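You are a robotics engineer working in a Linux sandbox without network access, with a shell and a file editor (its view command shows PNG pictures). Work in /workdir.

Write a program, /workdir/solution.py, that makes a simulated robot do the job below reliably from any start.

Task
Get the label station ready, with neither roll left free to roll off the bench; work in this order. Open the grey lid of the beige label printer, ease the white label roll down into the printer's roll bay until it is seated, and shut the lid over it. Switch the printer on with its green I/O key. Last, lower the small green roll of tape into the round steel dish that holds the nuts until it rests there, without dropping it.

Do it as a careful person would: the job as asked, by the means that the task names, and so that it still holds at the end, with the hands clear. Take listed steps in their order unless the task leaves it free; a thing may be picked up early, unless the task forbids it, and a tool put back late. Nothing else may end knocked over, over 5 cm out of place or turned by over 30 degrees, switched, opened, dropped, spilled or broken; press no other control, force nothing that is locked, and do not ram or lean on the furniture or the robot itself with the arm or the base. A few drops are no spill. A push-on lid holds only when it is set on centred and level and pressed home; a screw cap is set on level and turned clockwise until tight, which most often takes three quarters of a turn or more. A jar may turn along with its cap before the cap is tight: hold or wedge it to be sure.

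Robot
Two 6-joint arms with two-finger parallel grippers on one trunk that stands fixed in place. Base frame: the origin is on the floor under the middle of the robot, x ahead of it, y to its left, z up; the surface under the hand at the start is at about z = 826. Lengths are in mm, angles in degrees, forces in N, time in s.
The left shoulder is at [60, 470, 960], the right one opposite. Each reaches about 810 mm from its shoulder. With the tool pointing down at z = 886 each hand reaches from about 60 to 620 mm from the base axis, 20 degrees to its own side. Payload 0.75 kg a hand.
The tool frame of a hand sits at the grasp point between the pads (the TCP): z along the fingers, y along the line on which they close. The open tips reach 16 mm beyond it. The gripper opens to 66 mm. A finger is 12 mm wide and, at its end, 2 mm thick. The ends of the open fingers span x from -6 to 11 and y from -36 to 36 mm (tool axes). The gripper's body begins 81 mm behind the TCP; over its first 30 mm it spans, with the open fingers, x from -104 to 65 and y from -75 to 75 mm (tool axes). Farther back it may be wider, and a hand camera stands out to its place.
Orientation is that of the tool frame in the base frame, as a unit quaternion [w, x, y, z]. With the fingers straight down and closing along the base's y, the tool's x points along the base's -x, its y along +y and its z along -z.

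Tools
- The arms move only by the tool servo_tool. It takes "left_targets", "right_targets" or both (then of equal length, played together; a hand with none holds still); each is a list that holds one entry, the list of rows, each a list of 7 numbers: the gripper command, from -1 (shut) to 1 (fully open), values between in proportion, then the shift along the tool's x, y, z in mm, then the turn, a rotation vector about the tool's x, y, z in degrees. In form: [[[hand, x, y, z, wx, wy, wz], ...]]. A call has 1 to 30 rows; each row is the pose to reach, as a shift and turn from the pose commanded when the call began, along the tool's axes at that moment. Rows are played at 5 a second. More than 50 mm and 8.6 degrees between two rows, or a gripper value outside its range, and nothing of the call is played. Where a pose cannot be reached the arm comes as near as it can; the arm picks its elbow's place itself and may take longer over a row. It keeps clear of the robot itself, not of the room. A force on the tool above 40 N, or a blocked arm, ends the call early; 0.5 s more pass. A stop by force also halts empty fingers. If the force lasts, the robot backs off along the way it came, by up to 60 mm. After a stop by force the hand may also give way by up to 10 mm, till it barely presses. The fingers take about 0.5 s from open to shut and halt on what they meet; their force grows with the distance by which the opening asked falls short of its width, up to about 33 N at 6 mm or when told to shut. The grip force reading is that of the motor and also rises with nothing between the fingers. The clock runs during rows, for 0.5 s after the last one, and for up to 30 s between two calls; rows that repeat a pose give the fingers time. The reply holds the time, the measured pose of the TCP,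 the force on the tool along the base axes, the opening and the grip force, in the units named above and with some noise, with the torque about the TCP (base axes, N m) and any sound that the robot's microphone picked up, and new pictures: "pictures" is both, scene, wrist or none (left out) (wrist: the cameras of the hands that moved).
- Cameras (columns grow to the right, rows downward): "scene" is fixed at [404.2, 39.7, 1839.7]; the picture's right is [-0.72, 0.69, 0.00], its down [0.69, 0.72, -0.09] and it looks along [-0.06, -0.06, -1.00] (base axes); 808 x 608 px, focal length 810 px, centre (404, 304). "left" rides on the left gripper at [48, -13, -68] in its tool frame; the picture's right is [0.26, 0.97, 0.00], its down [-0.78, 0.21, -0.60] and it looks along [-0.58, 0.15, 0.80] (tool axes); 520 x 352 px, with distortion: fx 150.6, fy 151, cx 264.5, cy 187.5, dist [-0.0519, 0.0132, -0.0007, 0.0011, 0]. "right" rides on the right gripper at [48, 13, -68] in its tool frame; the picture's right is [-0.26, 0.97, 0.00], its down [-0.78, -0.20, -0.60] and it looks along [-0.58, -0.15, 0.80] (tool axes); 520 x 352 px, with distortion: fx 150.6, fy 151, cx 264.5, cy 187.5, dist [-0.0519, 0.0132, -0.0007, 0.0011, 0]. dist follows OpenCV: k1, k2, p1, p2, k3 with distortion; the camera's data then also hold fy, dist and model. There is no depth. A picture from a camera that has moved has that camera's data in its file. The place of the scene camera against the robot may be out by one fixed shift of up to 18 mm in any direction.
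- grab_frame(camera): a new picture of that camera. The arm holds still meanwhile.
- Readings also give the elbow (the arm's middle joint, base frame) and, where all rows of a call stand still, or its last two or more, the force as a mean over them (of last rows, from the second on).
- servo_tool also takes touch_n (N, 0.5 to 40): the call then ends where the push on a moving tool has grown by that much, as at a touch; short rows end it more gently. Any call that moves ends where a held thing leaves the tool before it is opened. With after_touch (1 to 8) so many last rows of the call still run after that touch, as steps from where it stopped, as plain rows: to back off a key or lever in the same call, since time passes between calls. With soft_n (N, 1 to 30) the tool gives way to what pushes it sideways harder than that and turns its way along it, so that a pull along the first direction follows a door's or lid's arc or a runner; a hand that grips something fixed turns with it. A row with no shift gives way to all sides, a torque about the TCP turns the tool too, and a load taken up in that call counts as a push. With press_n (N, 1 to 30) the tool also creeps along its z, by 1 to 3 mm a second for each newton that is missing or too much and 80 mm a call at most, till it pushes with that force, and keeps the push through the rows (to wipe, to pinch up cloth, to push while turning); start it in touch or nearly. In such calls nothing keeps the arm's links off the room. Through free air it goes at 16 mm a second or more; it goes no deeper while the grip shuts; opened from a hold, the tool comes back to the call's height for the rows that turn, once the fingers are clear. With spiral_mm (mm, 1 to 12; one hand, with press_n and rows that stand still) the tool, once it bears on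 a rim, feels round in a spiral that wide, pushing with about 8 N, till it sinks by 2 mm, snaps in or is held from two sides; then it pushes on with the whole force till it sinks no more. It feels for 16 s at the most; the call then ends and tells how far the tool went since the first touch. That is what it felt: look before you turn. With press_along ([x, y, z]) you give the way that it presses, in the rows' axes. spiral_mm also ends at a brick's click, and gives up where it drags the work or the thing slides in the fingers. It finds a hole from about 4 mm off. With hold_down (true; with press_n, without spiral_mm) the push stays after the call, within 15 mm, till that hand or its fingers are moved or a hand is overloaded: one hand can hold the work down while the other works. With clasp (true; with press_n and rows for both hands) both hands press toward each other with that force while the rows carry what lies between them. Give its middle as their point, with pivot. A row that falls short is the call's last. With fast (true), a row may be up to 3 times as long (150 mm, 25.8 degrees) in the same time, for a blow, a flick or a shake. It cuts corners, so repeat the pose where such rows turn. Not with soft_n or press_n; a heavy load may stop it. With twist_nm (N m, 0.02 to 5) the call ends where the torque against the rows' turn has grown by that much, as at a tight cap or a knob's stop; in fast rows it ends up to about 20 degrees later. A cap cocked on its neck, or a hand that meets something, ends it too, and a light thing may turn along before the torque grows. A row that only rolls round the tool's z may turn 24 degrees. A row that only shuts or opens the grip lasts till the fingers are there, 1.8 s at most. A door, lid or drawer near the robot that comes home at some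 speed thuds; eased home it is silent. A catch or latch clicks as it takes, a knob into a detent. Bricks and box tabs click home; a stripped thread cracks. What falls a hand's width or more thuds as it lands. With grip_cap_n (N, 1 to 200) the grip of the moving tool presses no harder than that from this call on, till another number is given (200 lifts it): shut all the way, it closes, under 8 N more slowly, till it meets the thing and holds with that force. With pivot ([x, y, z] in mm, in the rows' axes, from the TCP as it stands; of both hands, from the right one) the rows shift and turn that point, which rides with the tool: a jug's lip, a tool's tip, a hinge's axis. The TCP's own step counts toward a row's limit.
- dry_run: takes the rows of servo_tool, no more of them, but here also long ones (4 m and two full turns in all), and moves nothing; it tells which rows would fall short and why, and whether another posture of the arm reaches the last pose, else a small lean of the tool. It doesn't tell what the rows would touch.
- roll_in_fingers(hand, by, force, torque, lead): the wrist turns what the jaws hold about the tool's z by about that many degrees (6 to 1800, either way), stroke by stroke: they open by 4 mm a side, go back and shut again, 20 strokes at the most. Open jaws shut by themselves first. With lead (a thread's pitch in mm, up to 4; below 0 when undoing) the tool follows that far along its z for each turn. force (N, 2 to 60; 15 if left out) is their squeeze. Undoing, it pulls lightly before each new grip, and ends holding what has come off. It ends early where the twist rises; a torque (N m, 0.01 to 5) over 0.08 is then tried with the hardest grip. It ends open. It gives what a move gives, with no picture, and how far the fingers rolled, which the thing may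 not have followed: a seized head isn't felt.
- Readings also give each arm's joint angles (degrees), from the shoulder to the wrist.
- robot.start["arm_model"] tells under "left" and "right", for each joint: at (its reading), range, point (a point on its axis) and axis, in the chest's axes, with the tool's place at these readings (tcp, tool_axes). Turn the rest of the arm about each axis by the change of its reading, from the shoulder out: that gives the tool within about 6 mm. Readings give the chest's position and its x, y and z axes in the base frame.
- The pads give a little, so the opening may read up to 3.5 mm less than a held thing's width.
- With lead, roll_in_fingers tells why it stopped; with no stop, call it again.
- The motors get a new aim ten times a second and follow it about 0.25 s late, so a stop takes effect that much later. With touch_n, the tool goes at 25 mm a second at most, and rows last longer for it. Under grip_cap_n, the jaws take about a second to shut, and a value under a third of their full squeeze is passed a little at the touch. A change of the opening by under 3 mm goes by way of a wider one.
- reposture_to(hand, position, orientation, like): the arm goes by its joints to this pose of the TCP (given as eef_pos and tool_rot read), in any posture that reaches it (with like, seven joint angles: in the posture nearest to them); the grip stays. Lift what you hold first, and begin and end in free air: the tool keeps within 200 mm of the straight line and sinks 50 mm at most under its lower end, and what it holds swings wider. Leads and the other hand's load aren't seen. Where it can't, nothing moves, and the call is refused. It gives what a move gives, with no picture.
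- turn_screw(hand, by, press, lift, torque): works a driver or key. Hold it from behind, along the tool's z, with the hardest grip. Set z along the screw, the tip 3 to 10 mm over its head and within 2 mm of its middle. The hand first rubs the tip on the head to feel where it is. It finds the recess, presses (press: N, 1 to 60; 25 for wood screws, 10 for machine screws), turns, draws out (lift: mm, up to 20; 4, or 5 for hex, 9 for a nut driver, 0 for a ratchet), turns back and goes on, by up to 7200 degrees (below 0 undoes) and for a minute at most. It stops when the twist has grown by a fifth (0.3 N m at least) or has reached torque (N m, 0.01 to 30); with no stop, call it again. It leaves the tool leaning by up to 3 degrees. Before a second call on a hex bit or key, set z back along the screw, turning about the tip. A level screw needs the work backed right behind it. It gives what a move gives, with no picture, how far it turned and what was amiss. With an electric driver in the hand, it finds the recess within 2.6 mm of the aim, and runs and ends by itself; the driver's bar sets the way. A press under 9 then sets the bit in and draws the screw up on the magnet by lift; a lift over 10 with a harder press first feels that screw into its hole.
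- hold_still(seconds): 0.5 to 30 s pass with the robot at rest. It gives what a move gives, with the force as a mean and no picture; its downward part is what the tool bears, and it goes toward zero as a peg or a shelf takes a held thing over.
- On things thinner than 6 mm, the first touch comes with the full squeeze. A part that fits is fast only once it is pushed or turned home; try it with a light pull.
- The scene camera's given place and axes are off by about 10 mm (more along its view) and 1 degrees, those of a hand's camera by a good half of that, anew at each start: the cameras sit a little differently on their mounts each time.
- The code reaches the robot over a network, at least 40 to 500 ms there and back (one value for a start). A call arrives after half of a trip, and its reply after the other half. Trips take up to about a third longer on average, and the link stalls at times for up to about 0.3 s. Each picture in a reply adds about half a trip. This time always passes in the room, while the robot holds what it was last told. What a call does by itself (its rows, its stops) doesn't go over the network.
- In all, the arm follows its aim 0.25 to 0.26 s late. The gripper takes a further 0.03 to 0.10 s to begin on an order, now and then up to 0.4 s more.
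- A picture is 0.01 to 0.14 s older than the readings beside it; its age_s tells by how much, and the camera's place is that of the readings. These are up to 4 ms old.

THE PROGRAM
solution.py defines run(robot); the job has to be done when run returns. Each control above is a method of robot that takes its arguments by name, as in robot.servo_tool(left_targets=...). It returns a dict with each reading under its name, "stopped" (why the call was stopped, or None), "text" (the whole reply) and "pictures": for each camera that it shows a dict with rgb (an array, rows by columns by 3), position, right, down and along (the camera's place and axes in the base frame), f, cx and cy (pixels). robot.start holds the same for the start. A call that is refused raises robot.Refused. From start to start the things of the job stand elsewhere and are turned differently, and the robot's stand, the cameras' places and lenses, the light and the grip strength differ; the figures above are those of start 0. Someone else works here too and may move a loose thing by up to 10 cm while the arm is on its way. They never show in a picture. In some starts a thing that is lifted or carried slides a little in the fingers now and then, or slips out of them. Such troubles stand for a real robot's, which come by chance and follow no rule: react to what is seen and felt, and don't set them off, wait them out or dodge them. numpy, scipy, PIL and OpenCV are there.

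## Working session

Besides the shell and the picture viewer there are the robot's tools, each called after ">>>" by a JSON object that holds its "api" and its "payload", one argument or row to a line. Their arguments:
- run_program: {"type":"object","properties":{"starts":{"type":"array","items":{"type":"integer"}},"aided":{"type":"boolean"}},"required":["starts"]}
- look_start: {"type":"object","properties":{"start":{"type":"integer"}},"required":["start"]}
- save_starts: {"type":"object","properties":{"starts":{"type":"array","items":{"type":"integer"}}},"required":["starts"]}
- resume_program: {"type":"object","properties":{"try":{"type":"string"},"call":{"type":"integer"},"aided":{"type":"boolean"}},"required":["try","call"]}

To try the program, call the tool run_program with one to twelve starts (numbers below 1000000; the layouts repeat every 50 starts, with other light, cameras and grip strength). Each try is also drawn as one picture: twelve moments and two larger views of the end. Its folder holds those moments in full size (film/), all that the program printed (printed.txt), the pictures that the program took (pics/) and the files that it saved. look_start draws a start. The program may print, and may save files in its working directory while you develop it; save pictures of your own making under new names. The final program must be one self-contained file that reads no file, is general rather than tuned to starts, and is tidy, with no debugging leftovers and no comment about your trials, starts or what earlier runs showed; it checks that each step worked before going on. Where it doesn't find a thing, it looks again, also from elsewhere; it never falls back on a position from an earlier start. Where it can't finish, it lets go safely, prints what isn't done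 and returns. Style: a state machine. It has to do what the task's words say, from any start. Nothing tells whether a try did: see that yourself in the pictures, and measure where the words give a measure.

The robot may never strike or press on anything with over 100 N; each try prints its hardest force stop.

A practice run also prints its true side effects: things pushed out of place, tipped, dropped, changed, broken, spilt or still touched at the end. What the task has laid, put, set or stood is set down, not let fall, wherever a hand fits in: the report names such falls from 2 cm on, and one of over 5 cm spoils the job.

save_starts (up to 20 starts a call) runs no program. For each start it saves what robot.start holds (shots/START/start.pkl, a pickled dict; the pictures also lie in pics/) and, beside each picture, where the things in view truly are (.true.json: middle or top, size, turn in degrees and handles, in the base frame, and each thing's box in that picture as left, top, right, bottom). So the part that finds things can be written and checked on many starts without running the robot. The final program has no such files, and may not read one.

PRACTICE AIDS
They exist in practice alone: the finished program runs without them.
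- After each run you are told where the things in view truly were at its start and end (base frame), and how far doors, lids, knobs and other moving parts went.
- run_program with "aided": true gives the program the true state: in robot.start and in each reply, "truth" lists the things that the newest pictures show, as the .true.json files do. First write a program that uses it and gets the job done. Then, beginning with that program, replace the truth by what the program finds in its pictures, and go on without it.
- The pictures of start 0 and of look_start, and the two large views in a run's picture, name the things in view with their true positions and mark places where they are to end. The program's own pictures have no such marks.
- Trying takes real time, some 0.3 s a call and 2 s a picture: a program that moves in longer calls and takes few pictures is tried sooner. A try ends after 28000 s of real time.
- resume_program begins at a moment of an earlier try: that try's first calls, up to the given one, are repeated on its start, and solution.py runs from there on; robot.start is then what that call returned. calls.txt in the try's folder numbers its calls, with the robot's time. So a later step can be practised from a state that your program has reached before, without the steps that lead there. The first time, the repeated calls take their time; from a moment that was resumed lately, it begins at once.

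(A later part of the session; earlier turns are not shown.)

```bash
cd /workdir; cat src/80_job.py src/90_run.py src/45_find.py
```

```text
# ---------------------------------------------------------------- the job

LID_OPEN, LID_ENOUGH, LID_SHUT, LID_PRESSED = 94.0, 85.0, 2.0, -3.0
VISITS, REVIEWS, REPEATS = 12, 50, 5
STEPS = ("open the lid", "seat the label roll", "shut the lid", "switch the printer on", "lay the tape in the dish")


class Job:
    """The state machine. Each state is a method that returns the next one; after each step, review
    looks at the bench and finds from what it sees which step is due."""

    def __init__(self, robot):
        self.robot, self.world = robot, World()
        self.left, self.right = self.arms = [Arm(robot, name) for name in ("left", "right")]
        self.eyes = Eyes(robot, self.arms, self.world)
        self.done, self.calibrated, self.loaded = 0, False, False
        # While a thing is carried: by which arm, its pose in the tool frame, the way to put it back
        # where it came from, and the state that sets it down.
        self.carrier = self.held = self.way_back = self.onward = None
        self.setbacks = 0

    def run(self):
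        state, visits, troubles = self.find_station, Counter(), Counter()
        while state:
            visits[state] += 1
            worn_out = visits[state] > (REVIEWS if state in (self.review, self.recover) else VISITS)
            if worn_out or max(troubles.values(), default=0) > REPEATS:
                state = self.give_up
            try:
                state = state()
            except (Trouble, self.robot.Refused) as trouble:
                print(f"{state.__name__}: {trouble}")
                troubles[state, str(trouble)] += 1
                state = self.recover

    # ------------------------------------------------ looking

    def overview(self):
        """Parks the arms and notes where the scene camera has the loose things."""
        world = self.world
        for arm in self.arms:
            arm.park(world.shapes())
        view = self.eyes.scene()
        if world.printer:
            world.printer = printer_from_above(view, world.printer, world.lid_angle)
        else:
            world.printer = self.eyes.find("printer", lambda v: find_printer(v, world.lid_angle), view)
        world.dish, world.tape = find_dish(view) or world.dish, find_tape(view)
        world.roll = None if self.loaded else find_roll(view, world.printer)
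        return view

    def find_station(self):
        self.overview()
        self.eyes.calibrate()
        self.calibrated = True
        return self.review

    def review(self):
        world, find, view = self.world, self.eyes.find, self.overview()
        world.lid_angle = lid_from_above(view, world.printer, world.lid_angle)
        if not self.loaded:
            self.done = int(world.lid_angle >= LID_ENOUGH)
            if not self.done:
                return self.open_lid
            if bay_filled(view, world.printer):
                world.roll = None
                return self.check_bay
            world.roll = world.roll or find("label roll", lambda v: find_roll(v, world.printer), view)
            return self.fetch_roll
        self.done = 2
        if world.lid_angle > LID_SHUT:
            return self.shut_lid
        self.done = 3
        if not display_lit(view, world.printer):
            return self.switch_on
        self.done = 4
        world.dish = find("dish", find_dish, view)
        if not tape_in_dish(view, world.dish):
            world.tape = world.tape or find("tape", find_tape, view)
            return self.fetch_tape
        print("The label station is ready.")
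        return None

    # ------------------------------------------------ the lid

    def swing_lid(self, end):
        world, arm = self.world, self.left
        joints, style = plan_lid(world, arm, end)
        arm.grip(round_tab(world.printer, world.lid_angle, style, STAND_OFF)[1], wait=1)
        arm.travel(joints, world.shapes())
        view = arm.look()
        printer = printer_near(view, world.printer, world.lid_angle)
        start = lid_near(view, printer, world.lid_angle)
        arm.go(round_tab(printer, start, style, STAND_OFF), round_tab(printer, start, style), pace=8)
        arm.settle(round_tab(printer, start, style)[0])
        clicks = arm.clicks
        arm.work(lid_arc(printer, start, end, style)[1:], pace=12)
        arm.work([round_tab(printer, max(end, 0), style, off) for off in (0, STAND_OFF)], pace=12)
        latched = end < 0 and arm.clicks > clicks
        world.lid_angle = 0 if latched else lid_near(arm.look(), printer, max(end - 2, 0))
        return self.review

    def open_lid(self):
        return self.swing_lid(LID_OPEN)

    def shut_lid(self):
        return self.swing_lid(LID_PRESSED)

    # ------------------------------------------------ carrying

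    def close_in(self, arm, known, see, way):
        """Brings the hand up to a thing along the first three stops of its way in, with a look at each.
        Returns where the thing was last seen, and whether the hand has got there."""
        for stage in range(3):
            arm.go(way(known)[stage], pace=12)
            seen = see(arm.look(), known)
            if not seen or differ(seen, known, 8, 10):
                print("A thing is not where it was; looking again.")
                arm.go(way(known)[0], pace=12, free=False)
                return seen, False
            known = seen
        arm.settle(way(known)[2][0])
        return known, True

    def lift(self, arm, gaps, way_back):
        """Shuts the fingers and lifts the thing a little. gaps is the range that tells of a proper hold."""
        arm.grip(SHUT)
        if not gaps[0] < arm.gap < gaps[1]:
            arm.opening = arm.gap
            arm.work(way_back, pace=6)
            raise Trouble("the fingers did not take hold")
        raised = arm.pose.shifted(25 * UP)
        self.carrier, self.way_back, self.setbacks = arm, (arm.solve(raised, arm.joints), way_back), 0
        arm.load, arm.heavy = np.array([[*self.held.p, 45]]), self.onward != self.set_tape
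        arm.go(raised, pace=8, free=False)

    def see_load(self, model, *args):
        """Checks that the load is still held, and sees how; returns the view with the load masked."""
        arm = self.carrier
        if not arm.holding:
            raise Trouble("the load has slipped out of the fingers")
        view = arm.look()
        self.held = held_near(arm, view, self.held, model, *args)
        return view

    def let_go(self, path, pace):
        arm = self.carrier
        arm.opening = arm.gap - 4
        arm.load = NO_LOAD
        arm.work(path, pace)

    # ------------------------------------------------ the label roll

    def fetch_roll(self):
        world = self.world
        try:
            joints, (arm, roll, dip) = plan_pinch(world, self.arms, world.roll)
        except Trouble:
            return self.shove_roll
        (self.right if arm is self.left else self.left).park(world.shapes())
        arm.grip(WIDE, wait=1)
        arm.travel(joints, world.shapes())
        roll, there = self.close_in(arm, roll, roll_near, lambda pose: into_core(arm, pose, dip))
        world.roll = roll
        if not there:
            return self.fetch_roll if roll else self.review
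        entry = into_core(arm, roll, dip)
        arm.go(*entry[3:], pace=5, free=False)
        closing = closing_on_wall(arm, roll, dip)
        arm.work(closing, pace=5)
        self.held, self.onward = pinched_roll(arm), self.seat_roll if arm is self.left else self.lay_roll
        self.lift(arm, (PINCH_GAP - 6, PINCH_GAP + 5), (entry + closing)[::-1])
        world.roll = None
        self.see_load(roll_edges, ANY)
        return self.onward

    def shove_roll(self):
        """Pushes the roll a little way along the bench, out of a spot where no hand can pinch it."""
        world = self.world
        for arm in self.arms:
            arm.park(world.shapes())
        joints, (arm, *push) = plan_shove(world, self.arms)
        arm.grip(SHUT, wait=1)
        arm.travel(joints, world.shapes())
        roll, there = self.close_in(arm, world.roll, roll_near, lambda pose: shoving(pose, *push))
        if there:
            arm.work(shoving(roll, *push)[3:], pace=4)
        return self.review

    def lay_roll(self):
        """Lays the held roll on the bench, turned so that the left hand can take it."""
        world, arm = self.world, self.carrier
        joints, (roll, dip) = plan_handover(world, arm, self.held, self.left)
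        arm.travel(joints, world.shapes())
        self.see_load(roll_edges, ANY)
        path = laying_down(arm, self.held, roll, dip)
        arm.go(path[0][0], path[1][0], pace=6, free=False)
        world.roll = roll
        self.let_go(path[1:], pace=5)
        return self.review

    def seat_roll(self):
        world, arm = self.world, self.left
        arm.travel(plan_bay(world, arm, self.held), world.shapes())
        view = self.see_load(roll_edges, ANY)
        view.hide(Drum(arm.pose @ self.held @ LYING, ROLL_RADIUS, ROLL_HALF).corners(), 3)
        printer = printer_near(view, world.printer, world.lid_angle)
        deepest = into_bay(arm, self.held)
        over = printer @ deepest.shifted(50 * UP)
        arm.go(over, pace=10)
        arm.settle(over)
        arm.go(printer @ deepest, pace=5, free=False)
        if differ(arm.pose, printer @ deepest, 9):
            raise Trouble("the label roll does not go down into the bay")
        path = [(printer @ pose, gap) for pose, gap in letting_down(arm, deepest)[1:]]
        self.let_go(path + [(path[-1][0].shifted(printer.R @ vec(0, 20, 40)), WIDE)], pace=4)
        return self.check_bay

    def check_bay(self):
        world, arm, views = self.world, self.left, []
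        for joints in islice(vantage_points(arm, world.printer([BAY_X, 0, 0]), world.shapes()), 4):
            arm.travel(joints, world.shapes())
            views.append(arm.look())
            views[-1].pose = world.printer @ printer_near(views[-1], world.printer, world.lid_angle).inv() @ views[-1].pose
            roll = find_roll_in_bay(views, world.printer) if len(views) > 1 else None
            if roll:
                self.loaded = roll.p[2] < SEATED.p[2] + 4.5 and tilt_of(roll) < 7.5 and abs(roll.R[0, 0]) < 0.3
                if self.loaded:
                    break
                print("The label roll is not seated.")
                world.roll = world.printer @ roll
                return self.fetch_roll if tilt_of(roll) > 25 else self.press_roll
        return self.review

    def press_roll(self):
        """Presses down the high end of a roll that has stuck on its way into the bay."""
        world, arm = self.world, self.left
        top = high_end_first(world.roll)([10 - ROLL_HALF, 0, ROLL_RADIUS])
        depth = np.clip(top[2] - world.printer(SEATED.p)[2] - ROLL_RADIUS + 3, 3, 20)
        joints, axes = plan_press(world, arm, top)
        arm.grip(SHUT, wait=1)
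        arm.travel(joints, world.shapes())
        over, close, touching = (pose for pose, _ in onto_point(top, axes))
        arm.go(close, touching.shifted(-depth * UP), close, over, pace=5, free=False)
        return self.check_bay

    # ------------------------------------------------ the power key

    def switch_on(self):
        world, arm = self.world, self.left
        joints, axes = plan_press(world, arm, world.printer(POWER_KEY))
        arm.grip(SHUT, wait=1)
        arm.travel(joints, world.shapes())
        view = arm.look()
        printer = printer_near(view, world.printer, 0)
        if display_lit(view, printer):
            return self.review
        over, close, touching = (pose for pose, _ in onto_point(printer(POWER_KEY), axes))
        arm.go(close, pace=8)
        arm.settle(close, within=1)
        clicks = arm.clicks
        for depth in (2, 4, 7, 10):
            if arm.clicks == clicks:
                arm.go(touching.shifted(-depth * UP), pace=4, free=False)
        arm.go(close, over, pace=8, free=False)
        return self.review

    # ------------------------------------------------ the tape

    def fetch_tape(self):
        world = self.world
        joints, (arm, axes, hand) = plan_tape(world, self.arms)
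        arm.grip(TAPE_WIDE, wait=1)
        arm.travel(joints, world.shapes())
        tape, there = self.close_in(arm, world.tape, tape_near, lambda pose: onto_tape(pose, axes, hand))
        world.tape = tape
        if not there:
            return self.fetch_tape if tape else self.review
        path = onto_tape(tape, axes, hand)
        arm.work(path[3:], pace=5)
        self.held, self.onward = arm.pose.inv() @ tape, self.set_tape
        self.lift(arm, (TAPE_GAP - 7, TAPE_GAP + 3), path[::-1])
        world.tape = None
        self.see_load(tape_edges)
        return self.onward

    def set_tape(self):
        world, arm = self.world, self.carrier
        joints, yaw = plan_dish(world, arm, self.held)
        arm.travel(joints, world.shapes())
        view = self.see_load(tape_edges)
        view.hide(Drum(arm.pose @ self.held, TAPE_RADIUS, TAPE_HALF).corners(), 3)
        dish = dish_near(view, world.dish)
        if not dish and not self.setbacks:
            arm.travel(self.way_back[0], world.shapes())
            world.dish = find_dish(self.eyes.scene()) or find_dish(arm.look()) or world.dish
            raise Trouble("the dish did not show under the hand; it has been looked for again")
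        world.dish = dish or world.dish
        resting = Pose(world.dish(RESTING_TAPE), rot_z(yaw)) @ self.held.inv()
        arm.go(resting.shifted(10 * UP), pace=10)
        arm.settle(resting.shifted(10 * UP))
        arm.go(resting.shifted(-2 * UP), pace=4, free=False)
        clear = resting.shifted(1.5 * np.sign(self.held.p[1]) * resting.R[:, 1])
        self.let_go([(clear.shifted(rise * UP), TAPE_GAP + 10) for rise in (0, 20, 60)], pace=5)
        return self.review

    # ------------------------------------------------ when something goes wrong

    def draw_back(self, arm):
        """Takes an empty hand back the way that it points, and up, if it is close to anything."""
        arm.load = NO_LOAD
        for step in (-40 * arm.pose.R[:, 2] + 10 * UP, 40 * UP):
            if arm.clearance(arm.joints, arm.gap, self.world.shapes()) < 20:
                with suppress(Trouble, self.robot.Refused):
                    arm.follow(arm.pose.shifted(step), pace=8, free=False)

    def recover(self):
        for arm in self.arms:
            arm.read(self.robot.hold_still(seconds=0.5))
            if arm.holding:
                if arm.clearance(arm.joints, arm.gap, self.world.shapes(), arm.load) < 10:
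                    arm.follow(arm.pose.shifted(40 * UP), pace=8, free=False)
                self.setbacks += 1
                return self.onward if self.setbacks < 3 else self.put_back
            self.draw_back(arm)
        return self.review if self.calibrated else self.find_station

    def put_back(self):
        """Sets the load down where it was taken from."""
        arm, (joints, path) = self.carrier, self.way_back
        arm.travel(joints, self.world.shapes())
        arm.follow(path[0][0], pace=6, free=False)
        self.let_go(path, pace=5)
        return self.review

    def give_up(self):
        for arm in self.arms:
            with suppress(Trouble, self.robot.Refused):
                if arm.holding:
                    self.put_back()
                self.draw_back(arm)
                arm.park(self.world.shapes())
        print("Not done: " + "; ".join(STEPS[self.done:]) + ".")


def run(robot):
    Job(robot).run()

# ---------------------------------------------------------------- finding the things in a picture

WORK_AREA = Block((-125, 350), (-425, 130), (-200, 200))
MAP_PITCH = 2.0
MAP = np.stack(np.meshgrid(np.arange(100, 760, MAP_PITCH), np.arange(-600, 450, MAP_PITCH), [0]), -1)[:, :, 0]


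def top_view(view, z):
    """The picture redrawn as a map of the level z; black where it shows nothing."""
    pixels = view.project(MAP + z * UP)
    return view.sample(pixels) * view.shows(pixels)[..., None]


def blurred(image, mm):
    return cv2.GaussianBlur(image.astype(np.float32), (0, 0), mm / MAP_PITCH)


def peaks(score, z, count, apart):
    """The points of a map with the highest scores."""
    score, points = score.copy(), []
    for _ in range(count):
        points.append(MAP[np.unravel_index(score.argmax(), score.shape)] + z * UP)
        score[np.linalg.norm(MAP - points[-1] + z * UP, axis=-1) < apart] = -np.inf
    return points


def greenness(rgb):
    return rgb[..., 1] - np.maximum(rgb[..., 0], rgb[..., 2])


def fit_standing(view, guess, span, model, *args, rise=3, swivel=5):
    """Fits a thing that stands level, within span of a guess and about at its height."""
    prior = near(guess, vec(span, span, rise), vec(0.4, 0.4, swivel))
    return search_fit([seen_from(view, model, *args)], guess, (span, span, rise), prior, tries=2)


def find_printer(view, lid_angle):
    """Tries each blue spot as the print key, with the greenest spot at the right distance as the power key."""
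    colours = top_view(view, PANEL_Z)
    blue, green = (blurred(tint, 5) - blurred(tint, 14) for tint in (colours[..., 2] - colours[..., 0], greenness(colours)))
    fits = []
    for key in peaks(blue, PANEL_Z, 8, 20):
        apart = np.linalg.norm(MAP[..., :2] - key[:2], axis=-1) - np.linalg.norm(POWER_KEY - PRINT_KEY)
        other = peaks(np.where(np.abs(apart) < 7, green, -np.inf), PANEL_Z, 1, 0)[0]
        guess = Pose((key + other) / 2, rot_z(heading(other - key) - 90))
        fits.append(fit_standing(view, guess, 6, printer_edges, lid_angle, rise=12))
    return best_of(fits, 40, 0.55)


def on_bench(roll):
    """A fitted pose of the label roll, set squarely on the bench."""
    if roll is None:
        return None
    if upright(roll):
        return Pose(vec(*roll.p[:2], BENCH_Z + ROLL_HALF), rot_y(90))
    return levelled(roll, BENCH_Z + ROLL_RADIUS)


def fit_roll(view, point, yaws, span):
    """Fits of the label roll near a point on the bench: lying at each of these yaws, and standing on end."""
    lying = [Pose(vec(*point[:2], BENCH_Z + ROLL_RADIUS), rot_z(yaw)) for yaw in yaws]
    standing = Pose(vec(*point[:2], BENCH_Z + ROLL_HALF), rot_y(90))
    return [fit_standing(view, guess, span, roll_edges, swivel=12) for guess in lying + [standing]]


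def find_roll(view, printer):
    z = BENCH_Z + 1.4 * ROLL_RADIUS
    disc = cv2.getStructuringElement(cv2.MORPH_ELLIPSE, (25, 25))
    white = blurred(cv2.erode(top_view(view, z).min(-1), disc), 6) * (WORK_AREA.distance(printer.inv()(MAP + z * UP)) == 0)
    fits = [fit for point in peaks(white, z, 4, 70) for fit in fit_roll(view, point, range(0, 180, 20), 18)]
    return on_bench(best_of(fits, 35, 0.62))


def find_tape(view, z=BENCH_Z + TAPE_HALF):
    green = greenness(top_view(view, z + TAPE_HALF)).clip(0, 40)
    guesses = peaks(blurred(green, 18), z, 3, 50)
    return best_of([fit_standing(view, Pose(point), 15, tape_edges) for point in guesses], 30, 0.5)


def find_dish(view):
    z = BENCH_Z + DISH_HEIGHT
    grey = np.log(top_view(view, z).mean(-1) + 20)
    radius = np.linalg.norm(lattice((84, 84, 0), MAP_PITCH), axis=1).reshape(85, 85) - DISH_RADIUS
    inside, outside = (radius > -6) & (radius < 0), (radius > 2) & (radius < 8)
    rim = cv2.filter2D(grey, -1, inside / inside.sum() - outside / outside.sum())
    guesses = [Pose(point + shift) for point in peaks(rim, z, 4, 30) for shift in lattice((4, 4, 0), 4)]
    fits = [fit_edges([seen_from(view, dish_edges)], guess, near(guess, vec(9, 9, 4), 0.4), (5, 3, 2, 2))
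            for guess in guesses]
    dish = best_of(fits, 40, 0.65)
    return dish and Pose(vec(*dish.p[:2], z))


def lid_scores(view, printer, angles):
    """How well (0 to 1) the lid's edges meet those in the picture at each of these angles."""
    eye, scores = printer.inv()(view.pose.p), []
    for angle in angles:
        edges = lid_outline(eye, angle) + printer_edges(eye, angle)
        pixels, normals = edges.placed(printer).in_picture(view)
        seen = view.shows(pixels)
        offset, height = find_steps(view, pixels, normals, edges.mix, 2)
        scores.append(np.sum(seen * np.exp(-offset ** 2 / 2) * height / (height + 8)) / max(seen.sum(), 30))
    return np.array(scores)


def patch(view, pose, spans):
    """The colours of a level patch round the origin of a pose, as far as the picture shows it."""
    pixels = view.project(pose(lattice((*spans, 0), 1)))
    return view.sample(pixels)[view.shows(pixels)]


def as_bright_as_panel(view, printer, centre, spans):
    """Whether a patch of the printer's top is about as bright as the body in front of the keys."""
    part, panel = (patch(view, printer @ Pose(at), size) for at, size in ((centre, spans), (vec(-14, 0, -1), (1, 50))))
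    return len(part) > 0 and len(panel) > 0 and np.median(part) > 0.68 * np.median(panel)


def lid_raised(view, printer):
    """Whether the light walls of the bay show, which a lowered lid covers."""
    return all(as_bright_as_panel(view, printer, vec(100, y, -1), (35, 2)) for y in (-54, 54))


def bay_filled(view, printer):
    return as_bright_as_panel(view, printer, vec(BAY_X, 0, 5), (15, 20))


def find_roll_in_bay(views, printer):
    """The pose, in the printer's frame, of a roll that lies more or less across the bay."""
    targets = [(view, lambda pose, eye=view.pose.p: roll_in_bay_edges(pose.inv()(eye), pose.inv() @ printer)) for view in views]
    guesses = [printer @ SEATED.shifted(abs(tilt) * 0.7 * UP) @ Pose(R=rot_y(tilt)) for tilt in range(-45, 46, 15)]
    fits = [search_fit(targets, guess, (15, 9, 6), near(guess, 10, vec(6, 1, 6)), tries=2) for guess in guesses]
    roll = best_of(fits, 50, 0.5)
    return roll and printer.inv() @ roll


def tape_in_dish(view, dish):
    return fit_standing(view, Pose(dish(RESTING_TAPE)), 39, tape_edges, rise=6).good(30, 0.5)


def display_lit(view, printer):
    colours = patch(view, printer @ Pose([-1.5, 0, -0.7]), (5, 20))
    return np.sum((colours[:, 1] > 70) & (greenness(colours) > 15)) > 25
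```

```bash
cd /workdir; cat src/40_arm.py
```

```text
# ---------------------------------------------------------------- the arms

SHOULDER = vec(60, 470, 960)
UPPER_ARM, FOREARM, WRIST_TO_TCP, ELBOW_OFFSET = 305.9, 300.0, 199.7, 11.3
JOINT_LOW, JOINT_HIGH = vec(-175, -104, 2, -175, -105, -175), vec(175, 70, 178, 175, 126, 175)
OFFSET_SPREAD = vec(0.7, 0.4, 0.4, 2.5, 2.5, 2.5)
# A joint gives way to the arm's weight, and friction, which grows with that, keeps it short of its command.
GIVE = vec(0, 0.072, 0.032, 0.21, 0.11, 0)
SAG, FRICTION = vec(0, 0.12, 0.11, 0, 0, 0), vec(0.19, 0.52, 0.42, 0.16, 0.31, 0.21)
FRICTION_GAIN, PLAY_LIMIT = vec(0, 0.52, 0.2, 0.28, 0, 0), vec(0.15, 0.35, 0.35)
# With the elbow straighter than this, the joints' friction alone reads as a force near the arm's limit.
STRETCHED = 47.0
WIDE, SHUT = 66.0, 0.0
HOME = vec(250, 520, 1150)
NO_LOAD = np.zeros((0, 4))


class Trouble(Exception):
    """A step did not go as planned."""


def pointing(azimuth, dip, roll=0.0):
    """Axes of a tool that points this way, dipped below the level; at roll 0 its camera is underneath."""
    return rot_z(azimuth) @ rot_y(dip - 90) @ np.diag([-1.0, 1.0, -1.0]) @ rot_z(roll)


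def tool_at(point, axes, spot=vec(TIP_X, 0, TIP_Z)):
    """The tool pose that brings a spot of the tool (the finger tips, unless told) to this point."""
    return Pose(point - axes @ spot, axes)


def between(start, end, mm, degrees):
    """Evenly spaced poses after start, up to end."""
    step = start.step_to(end)
    count = int(np.ceil(max(np.linalg.norm(step[:3]) / mm, np.linalg.norm(step[3:]) / degrees, 1e-3)))
    return [start.nudged(step * (k + 1) / count) for k in range(count)]


class Arm:
    """One arm: its kinematics, its moves, and its camera. pose and joints are the true ones, that is
    the readings with the joints' zero offsets added; command is in the terms of the readings."""

    def __init__(self, robot, name):
        self.robot, self.name = robot, name
        self.side = 1 if name == "right" else -1
        self.shoulder = SHOULDER * vec(1, -self.side, 1)
        self.offsets, self.rising, self.extra_play = np.zeros(6), np.ones(6, bool), np.zeros((2, 6))
        self.clicks, self.heavy = 0, False
        self.read(robot.start)
        self.command, self.opening, self.load = self.read_pose, WIDE, NO_LOAD
        self.home = self.postures(Pose(HOME * vec(1, -self.side, 1), pointing(0, 90)))[0]
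        self.camera = self.given_camera = self.read_pose.inv() @ View(robot.start["pictures"][name]).pose

    def read(self, reply):
        self.reply = reply
        self.clicks += "click" in reply["text"]
        w, x, y, z = reply[self.name + "_tool_rot"]
        self.read_pose = Pose(reply[self.name + "_eef_pos"], Rotation.from_quat([x, y, z, w]).as_matrix())
        self.gap = reply[self.name + "_finger_gap"]
        angles = np.delete(reply[self.name + "_joint angles"], 2)
        self.readings = self.solve(self.read_pose, angles) if abs(angles[4]) > 10 else angles

    @property
    def joints(self):
        return self.readings + self.offsets

    @property
    def pose(self):
        return self.pose_at(self.readings)

    @property
    def holding(self):
        return len(self.load) > 0 and self.gap > 6

    @property
    def burden(self):
        return self.holding and self.heavy

    def pose_at(self, readings):
        return self.links(readings + self.offsets)[2]

    def links(self, joints):
        """The elbow, the wrist and the tool pose at these joint angles."""
        q = joints * vec(self.side, 1, 1, self.side, 1, self.side)
        forearm = rot_z(q[0]) @ rot_y(q[1] + q[2])
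        elbow = self.shoulder + rot_z(q[0]) @ rot_y(q[1] + ELBOW_OFFSET) @ UP * UPPER_ARM
        wrist = elbow + FOREARM * forearm[:, 2]
        axes = forearm @ rot_z(q[3]) @ rot_y(q[4]) @ rot_z(q[5])
        return elbow, wrist, Pose(wrist + WRIST_TO_TCP * axes[:, 2], axes)

    def postures(self, pose):
        """The two sets of joint angles for a pose, one for each way that the wrist can bend."""
        wrist = pose.p - WRIST_TO_TCP * pose.R[:, 2] - self.shoulder
        bend = np.arccos(np.clip((wrist @ wrist - UPPER_ARM ** 2 - FOREARM ** 2) / (2 * UPPER_ARM * FOREARM), -1, 1))
        lean = np.degrees(np.arctan2(np.hypot(*wrist[:2]), wrist[2])
                          - np.arctan2(FOREARM * np.sin(bend), UPPER_ARM + FOREARM * np.cos(bend)))
        bend = np.degrees(bend)
        hand = (rot_z(heading(wrist)) @ rot_y(lean + bend)).T @ pose.R
        q = vec(heading(wrist), lean - ELBOW_OFFSET, bend + ELBOW_OFFSET, heading(hand[:, 2]),
                np.degrees(np.arccos(np.clip(hand[2, 2], -1, 1))), 0)
        q[5] = heading((rot_z(q[3]) @ rot_y(q[4])).T @ hand[:, 0])
        q *= vec(self.side, 1, 1, self.side, 1, self.side)
        return q, wrap(q * vec(1, 1, 1, 1, -1, 1) + vec(0, 0, 0, 180, 0, 180))

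    def solve(self, pose, like):
        """The joint angles for a pose that lie nearest to these."""
        return like + min((wrap(q - like) for q in self.postures(pose)), key=lambda step: np.abs(step).sum())

    @staticmethod
    def leeway(joints):
        """Degrees to the nearest joint limit, or to a stretched elbow."""
        return min(np.min(joints - JOINT_LOW), np.min(JOINT_HIGH - joints), joints[2] - ELBOW_OFFSET - 15)

    def clearance(self, joints, gap, shapes, load=NO_LOAD):
        """The least distance from the forearm, the hand and the spheres of a load to these shapes."""
        elbow, wrist, pose = self.links(joints)
        spheres = np.vstack([hand_spheres(self.side, gap), load])
        centres = np.vstack([pose(spheres[:, :3]), np.linspace(wrist, elbow, 6)])
        radii = np.r_[spheres[:, 3], np.full(6, 48)]
        return min(np.min(shape.distance(centres) - radii) for shape in shapes)

    def margin(self, path, joints, shapes):
        """How far a path of (pose, gap), begun at these joints, stays from the joints' limits, from a
        straight wrist or elbow (in degrees) and from the shapes (mm), whichever is least."""
        least = np.inf
        for pose, gap in path:
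            joints = self.solve(pose, joints)
            least = min(least, 2 * self.leeway(joints), abs(joints[4]) - 8, 0.7 * (joints[2] - STRETCHED))
            if least < 0:
                break
            least = min(least, self.clearance(joints, gap, shapes))
        return least

    def rate(self, path, shapes):
        """The wider margin of the two ways to begin a path, and the joints for that beginning."""
        rated = [(self.margin(path, joints, shapes), joints) for joints in self.postures(path[0][0])]
        return max(rated, key=lambda r: min(r[0], 15) - 0.01 * np.abs(r[1] - self.joints).sum())

    def moved_to(self, joints, point):
        """These joint angles with the wrist's kept and the others changed so that the TCP is at this point."""
        joints = joints.copy()
        for _ in range(12):
            joints[:3] += 0.7 * (self.postures(Pose(point, self.links(joints)[2].R))[0] - joints)[:3]
        return joints

    def route(self, goal, shapes):
        """Joint angles to pass through on a clear way to the goal. A load is carried straight and low."""
        ends = [self.joints, goal]
        room = [self.clearance(q, self.gap, shapes, self.load) for q in ends]

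        def clear(a, b):
            for q in np.linspace(a, b, int(np.abs(b - a).max() / 3) + 2):
                needed = min([22] + [r - 4 + np.abs(q - end).max() / 2 for r, end in zip(room, ends)])
                if self.leeway(q) < 0 or self.clearance(q, self.gap, shapes, self.load) < needed:
                    return False
            return True

        places = np.array([self.links(q)[2].p for q in ends])
        count = int(np.abs(goal - self.joints).max() / 55) + 2
        level_routes = [[self.moved_to(q, vec(x, y, places[:, 2].max() + rise))
                         for q, (x, y, _) in zip(np.linspace(*ends, count), np.linspace(*places, count))]
                        for rise in (0, 25, 55, 100, 160)]
        routes = level_routes + [[]] if len(self.load) else [[]] + level_routes
        detours = np.random.default_rng(0).normal(size=(400, 2, 6)) * np.linspace(5, 30, 400)[:, None, None]
        routes += [list(ends + detour) for detour in detours]
        for route in routes:
            if all(clear(a, b) for a, b in zip([self.joints] + route, route + [goal])):
                return [q for q in route if min(np.abs(q - end).max() for end in ends) > 1] + [goal]
        raise Trouble(f"the {self.name} arm has no clear way")

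    def play(self, joints):
        """How far each joint will rest from its command."""
        def height(angles):
            elbow, wrist, tool = self.links(angles)
            return elbow[2] + 1.1 * wrist[2] + 0.55 * (1 + self.burden) * tool.p[2]

        sag = GIVE * (height(joints) - np.array([height(joints + step) for step in np.eye(6)]))
        friction = FRICTION + FRICTION_GAIN * np.abs(sag)
        return SAG + sag + np.where(self.rising, self.extra_play[1] - friction, self.extra_play[0] + friction)

    def aim(self, joints):
        """The joint angles to command so that the arm truly gets to these."""
        return joints - self.offsets - self.play(joints)

    def follow(self, *targets, pace=25.0, free=True, **options):
        """Moves straight through the targets: poses, or pairs of a pose and an opening of the fingers.

        pace is the length of a row. free says that nothing touches the hand, so that the joints' play
        can be learnt from where it ends. Returns why it stopped early, or None."""
        last, joints, turning_point, rows = self.pose, self.joints, self.joints, []
        for target in targets:
            goal, opening = target if isinstance(target, tuple) else (target, self.opening)
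            poses = between(last, goal, pace, min(pace / 2, 6))
            for pose, gap in zip(poses, np.linspace(self.opening, opening, len(poses) + 1)[1:]):
                before, joints = joints, self.solve(pose, joints)
                if self.leeway(joints) < 0:
                    raise Trouble(f"the {self.name} arm cannot reach there")
                back = np.where(self.rising, turning_point - joints, joints - turning_point)
                self.rising = self.rising ^ (back > 0.08)
                turning_point = np.where((back > 0.08) | (back < 0), joints, turning_point)
                if not rows and pace < 10:
                    rows.append((self.links(self.aim(before))[2], self.opening))
                rows.append((self.links(self.aim(joints))[2], gap))
            last, self.opening = goal, opening
        started = self.joints
        stopped = self.play_rows(rows, options)
        if free and not stopped:
            self.learn_play(started)
        return stopped

    def play_rows(self, rows, options):
        steps = []
        for pose, gap in rows:
            steps += [(p, gap) for p in between(steps[-1][0] if steps else self.command, pose, 48, 8.3)]
        for first in range(0, len(steps), 30):
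            chunk, origin = steps[first:first + 30], self.command.inv()
            table = [[gap / WIDE * 2 - 1, *origin(pose.p), *rotvec(origin.R @ pose.R)] for pose, gap in chunk]
            targets = {self.name + "_targets": [np.round(table, 4).tolist()]}
            self.read(self.robot.servo_tool(**targets, **options))
            if self.reply["stopped"]:
                self.command = self.read_pose
                return self.reply["stopped"]
            self.command = chunk[-1][0]
        return None

    def learn_play(self, started):
        surprise = self.readings - self.solve(self.command, self.readings) - self.play(self.joints)
        for joint in np.flatnonzero(np.abs(self.joints - started)[:3] > 0.15):
            extra = self.extra_play[int(self.rising[joint])]
            extra[joint] = np.clip(extra[joint] + 0.5 * surprise[joint], -PLAY_LIMIT[joint], PLAY_LIMIT[joint])

    def go(self, *targets, **options):
        """As follow, where an early stop is a trouble."""
        stopped = self.follow(*targets, **options)
        if stopped:
            raise Trouble(f"the {self.name} arm stopped: {stopped}")

    def work(self, path, pace):
        """Follows a path of (pose, gap) in touch with a thing, and goes on where that slides off a finger."""
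        for _ in range(4):
            stopped = self.follow(*path, pace=pace, free=False)
            if not stopped:
                return
            if "left the tool" not in stopped:
                break
            path = path[int(np.argmin([np.linalg.norm(self.pose.step_to(pose)) + abs(gap - self.gap) for pose, gap in path])):]
        raise Trouble(f"the {self.name} arm stopped: {stopped}")

    def settle(self, pose, within=1.5):
        """Goes to a pose and corrects until it is there."""
        for _ in range(3):
            miss = self.pose.step_to(pose)
            if np.linalg.norm(miss[:3]) < within and np.linalg.norm(miss[3:]) < 1:
                return
            self.go(pose, pace=np.clip(np.linalg.norm(miss[:3]) / 2, 6, 20))

    def grip(self, opening, wait=2, **options):
        """Moves the fingers alone."""
        self.opening = opening
        return self.play_rows([(self.command, opening)] * wait, options)

    def swing(self, joints):
        """Goes to these joint angles by turning the joints."""
        self.rising = joints > self.joints
        aim = self.aim(joints)
        pose = self.links(aim)[2]
        x, y, z, w = Rotation.from_matrix(pose.R).as_quat().tolist()
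        try:
            self.read(self.robot.reposture_to(hand=self.name, position=pose.p.tolist(), orientation=[w, x, y, z],
                                              like=np.insert(aim, 2, 0).tolist()))
        except self.robot.Refused as refusal:
            if np.abs(joints - self.joints).max() < 30:
                raise Trouble(f"the {self.name} arm refused: {refusal}") from refusal
            self.swing((self.joints + joints) / 2)
            return self.swing(joints)
        self.command = self.read_pose if self.reply["stopped"] else pose
        if self.reply["stopped"]:
            raise Trouble(f"the {self.name} arm stopped: {self.reply['stopped']}")

    def travel(self, goal, shapes):
        """Goes round the shapes to these joint angles; gently where it bears a load or reaches far out."""
        for end in self.route(goal, shapes):
            way = np.linspace(self.joints, end, int(np.abs(end - self.joints).max() / 3) + 2)[1:]
            for gentle, part in groupby(way, lambda q: abs(q[4]) > 15 and (self.holding or q[2] < STRETCHED + 28)):
                part = list(part)
                if gentle and self.joints[4] * np.sign(part[0][4]) > 10:
                    self.go(*(self.links(q)[2] for q in part), pace=20)
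                else:
                    self.swing(part[-1])

    def park(self, shapes):
        if np.abs(self.joints - self.home).max() > 8:
            self.travel(self.home, shapes)

    def calibrate(self, pictures):
        """Finds from the fingers in these pictures where the hand's camera truly sits."""
        fingers = find_fingers(pictures, self.given_camera, self.gap)
        if not fingers:
            raise Trouble(f"the {self.name} hand's camera does not make out its fingers")
        self.camera = fingers.inv() @ self.given_camera

    def picture(self):
        return self.robot.grab_frame(camera=self.name)["pictures"][self.name]

    def view(self, picture, readings):
        """A picture of the hand's camera, placed by the joints' readings, with the fingers masked."""
        pose = self.pose_at(readings)
        view = View(picture, pose @ self.camera)
        for hull in finger_hulls(self.gap):
            view.hide(pose(hull), 3)
        return view

    def look(self):
        return self.view(self.picture(), self.readings)


def calibrate_arms(arms, sightings, printer):
    """Finds the joints' zero offsets from sightings of the printer in different postures.

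    A sighting holds the arm, its readings, the printer's pose in the tool frame, and the fit's firmness.
    Returns the printer's pose."""
    spread = np.r_[np.tile(OFFSET_SPREAD, len(arms)), 100, 100, 1, 30]
    noise = np.diag([1, 1, 1, 0.1, 0.1, 0.1])
    weights = [np.linalg.cholesky(np.linalg.inv(np.linalg.inv(s[3] + 1e-3 * np.eye(6)) + noise)).T for s in sightings]

    def placed(x):
        return printer.nudged(np.r_[x[-4:-1], 0, 0, x[-1]])

    def misfits(x):
        offsets = dict(zip(arms, x[:-4].reshape(-1, 6)))
        return [placed(x).step_to(arm.links(readings + offsets[arm])[2] @ seen) for arm, readings, seen, _ in sightings]

    solution = least_squares(lambda x: np.concatenate([w @ m for w, m in zip(weights, misfits(x))] + [x / spread]),
                             np.zeros(len(spread)), loss="soft_l1", f_scale=2).x
    for arm, offsets in zip(arms, solution[:-4].reshape(-1, 6)):
        arm.offsets = offsets
    return placed(solution)
```

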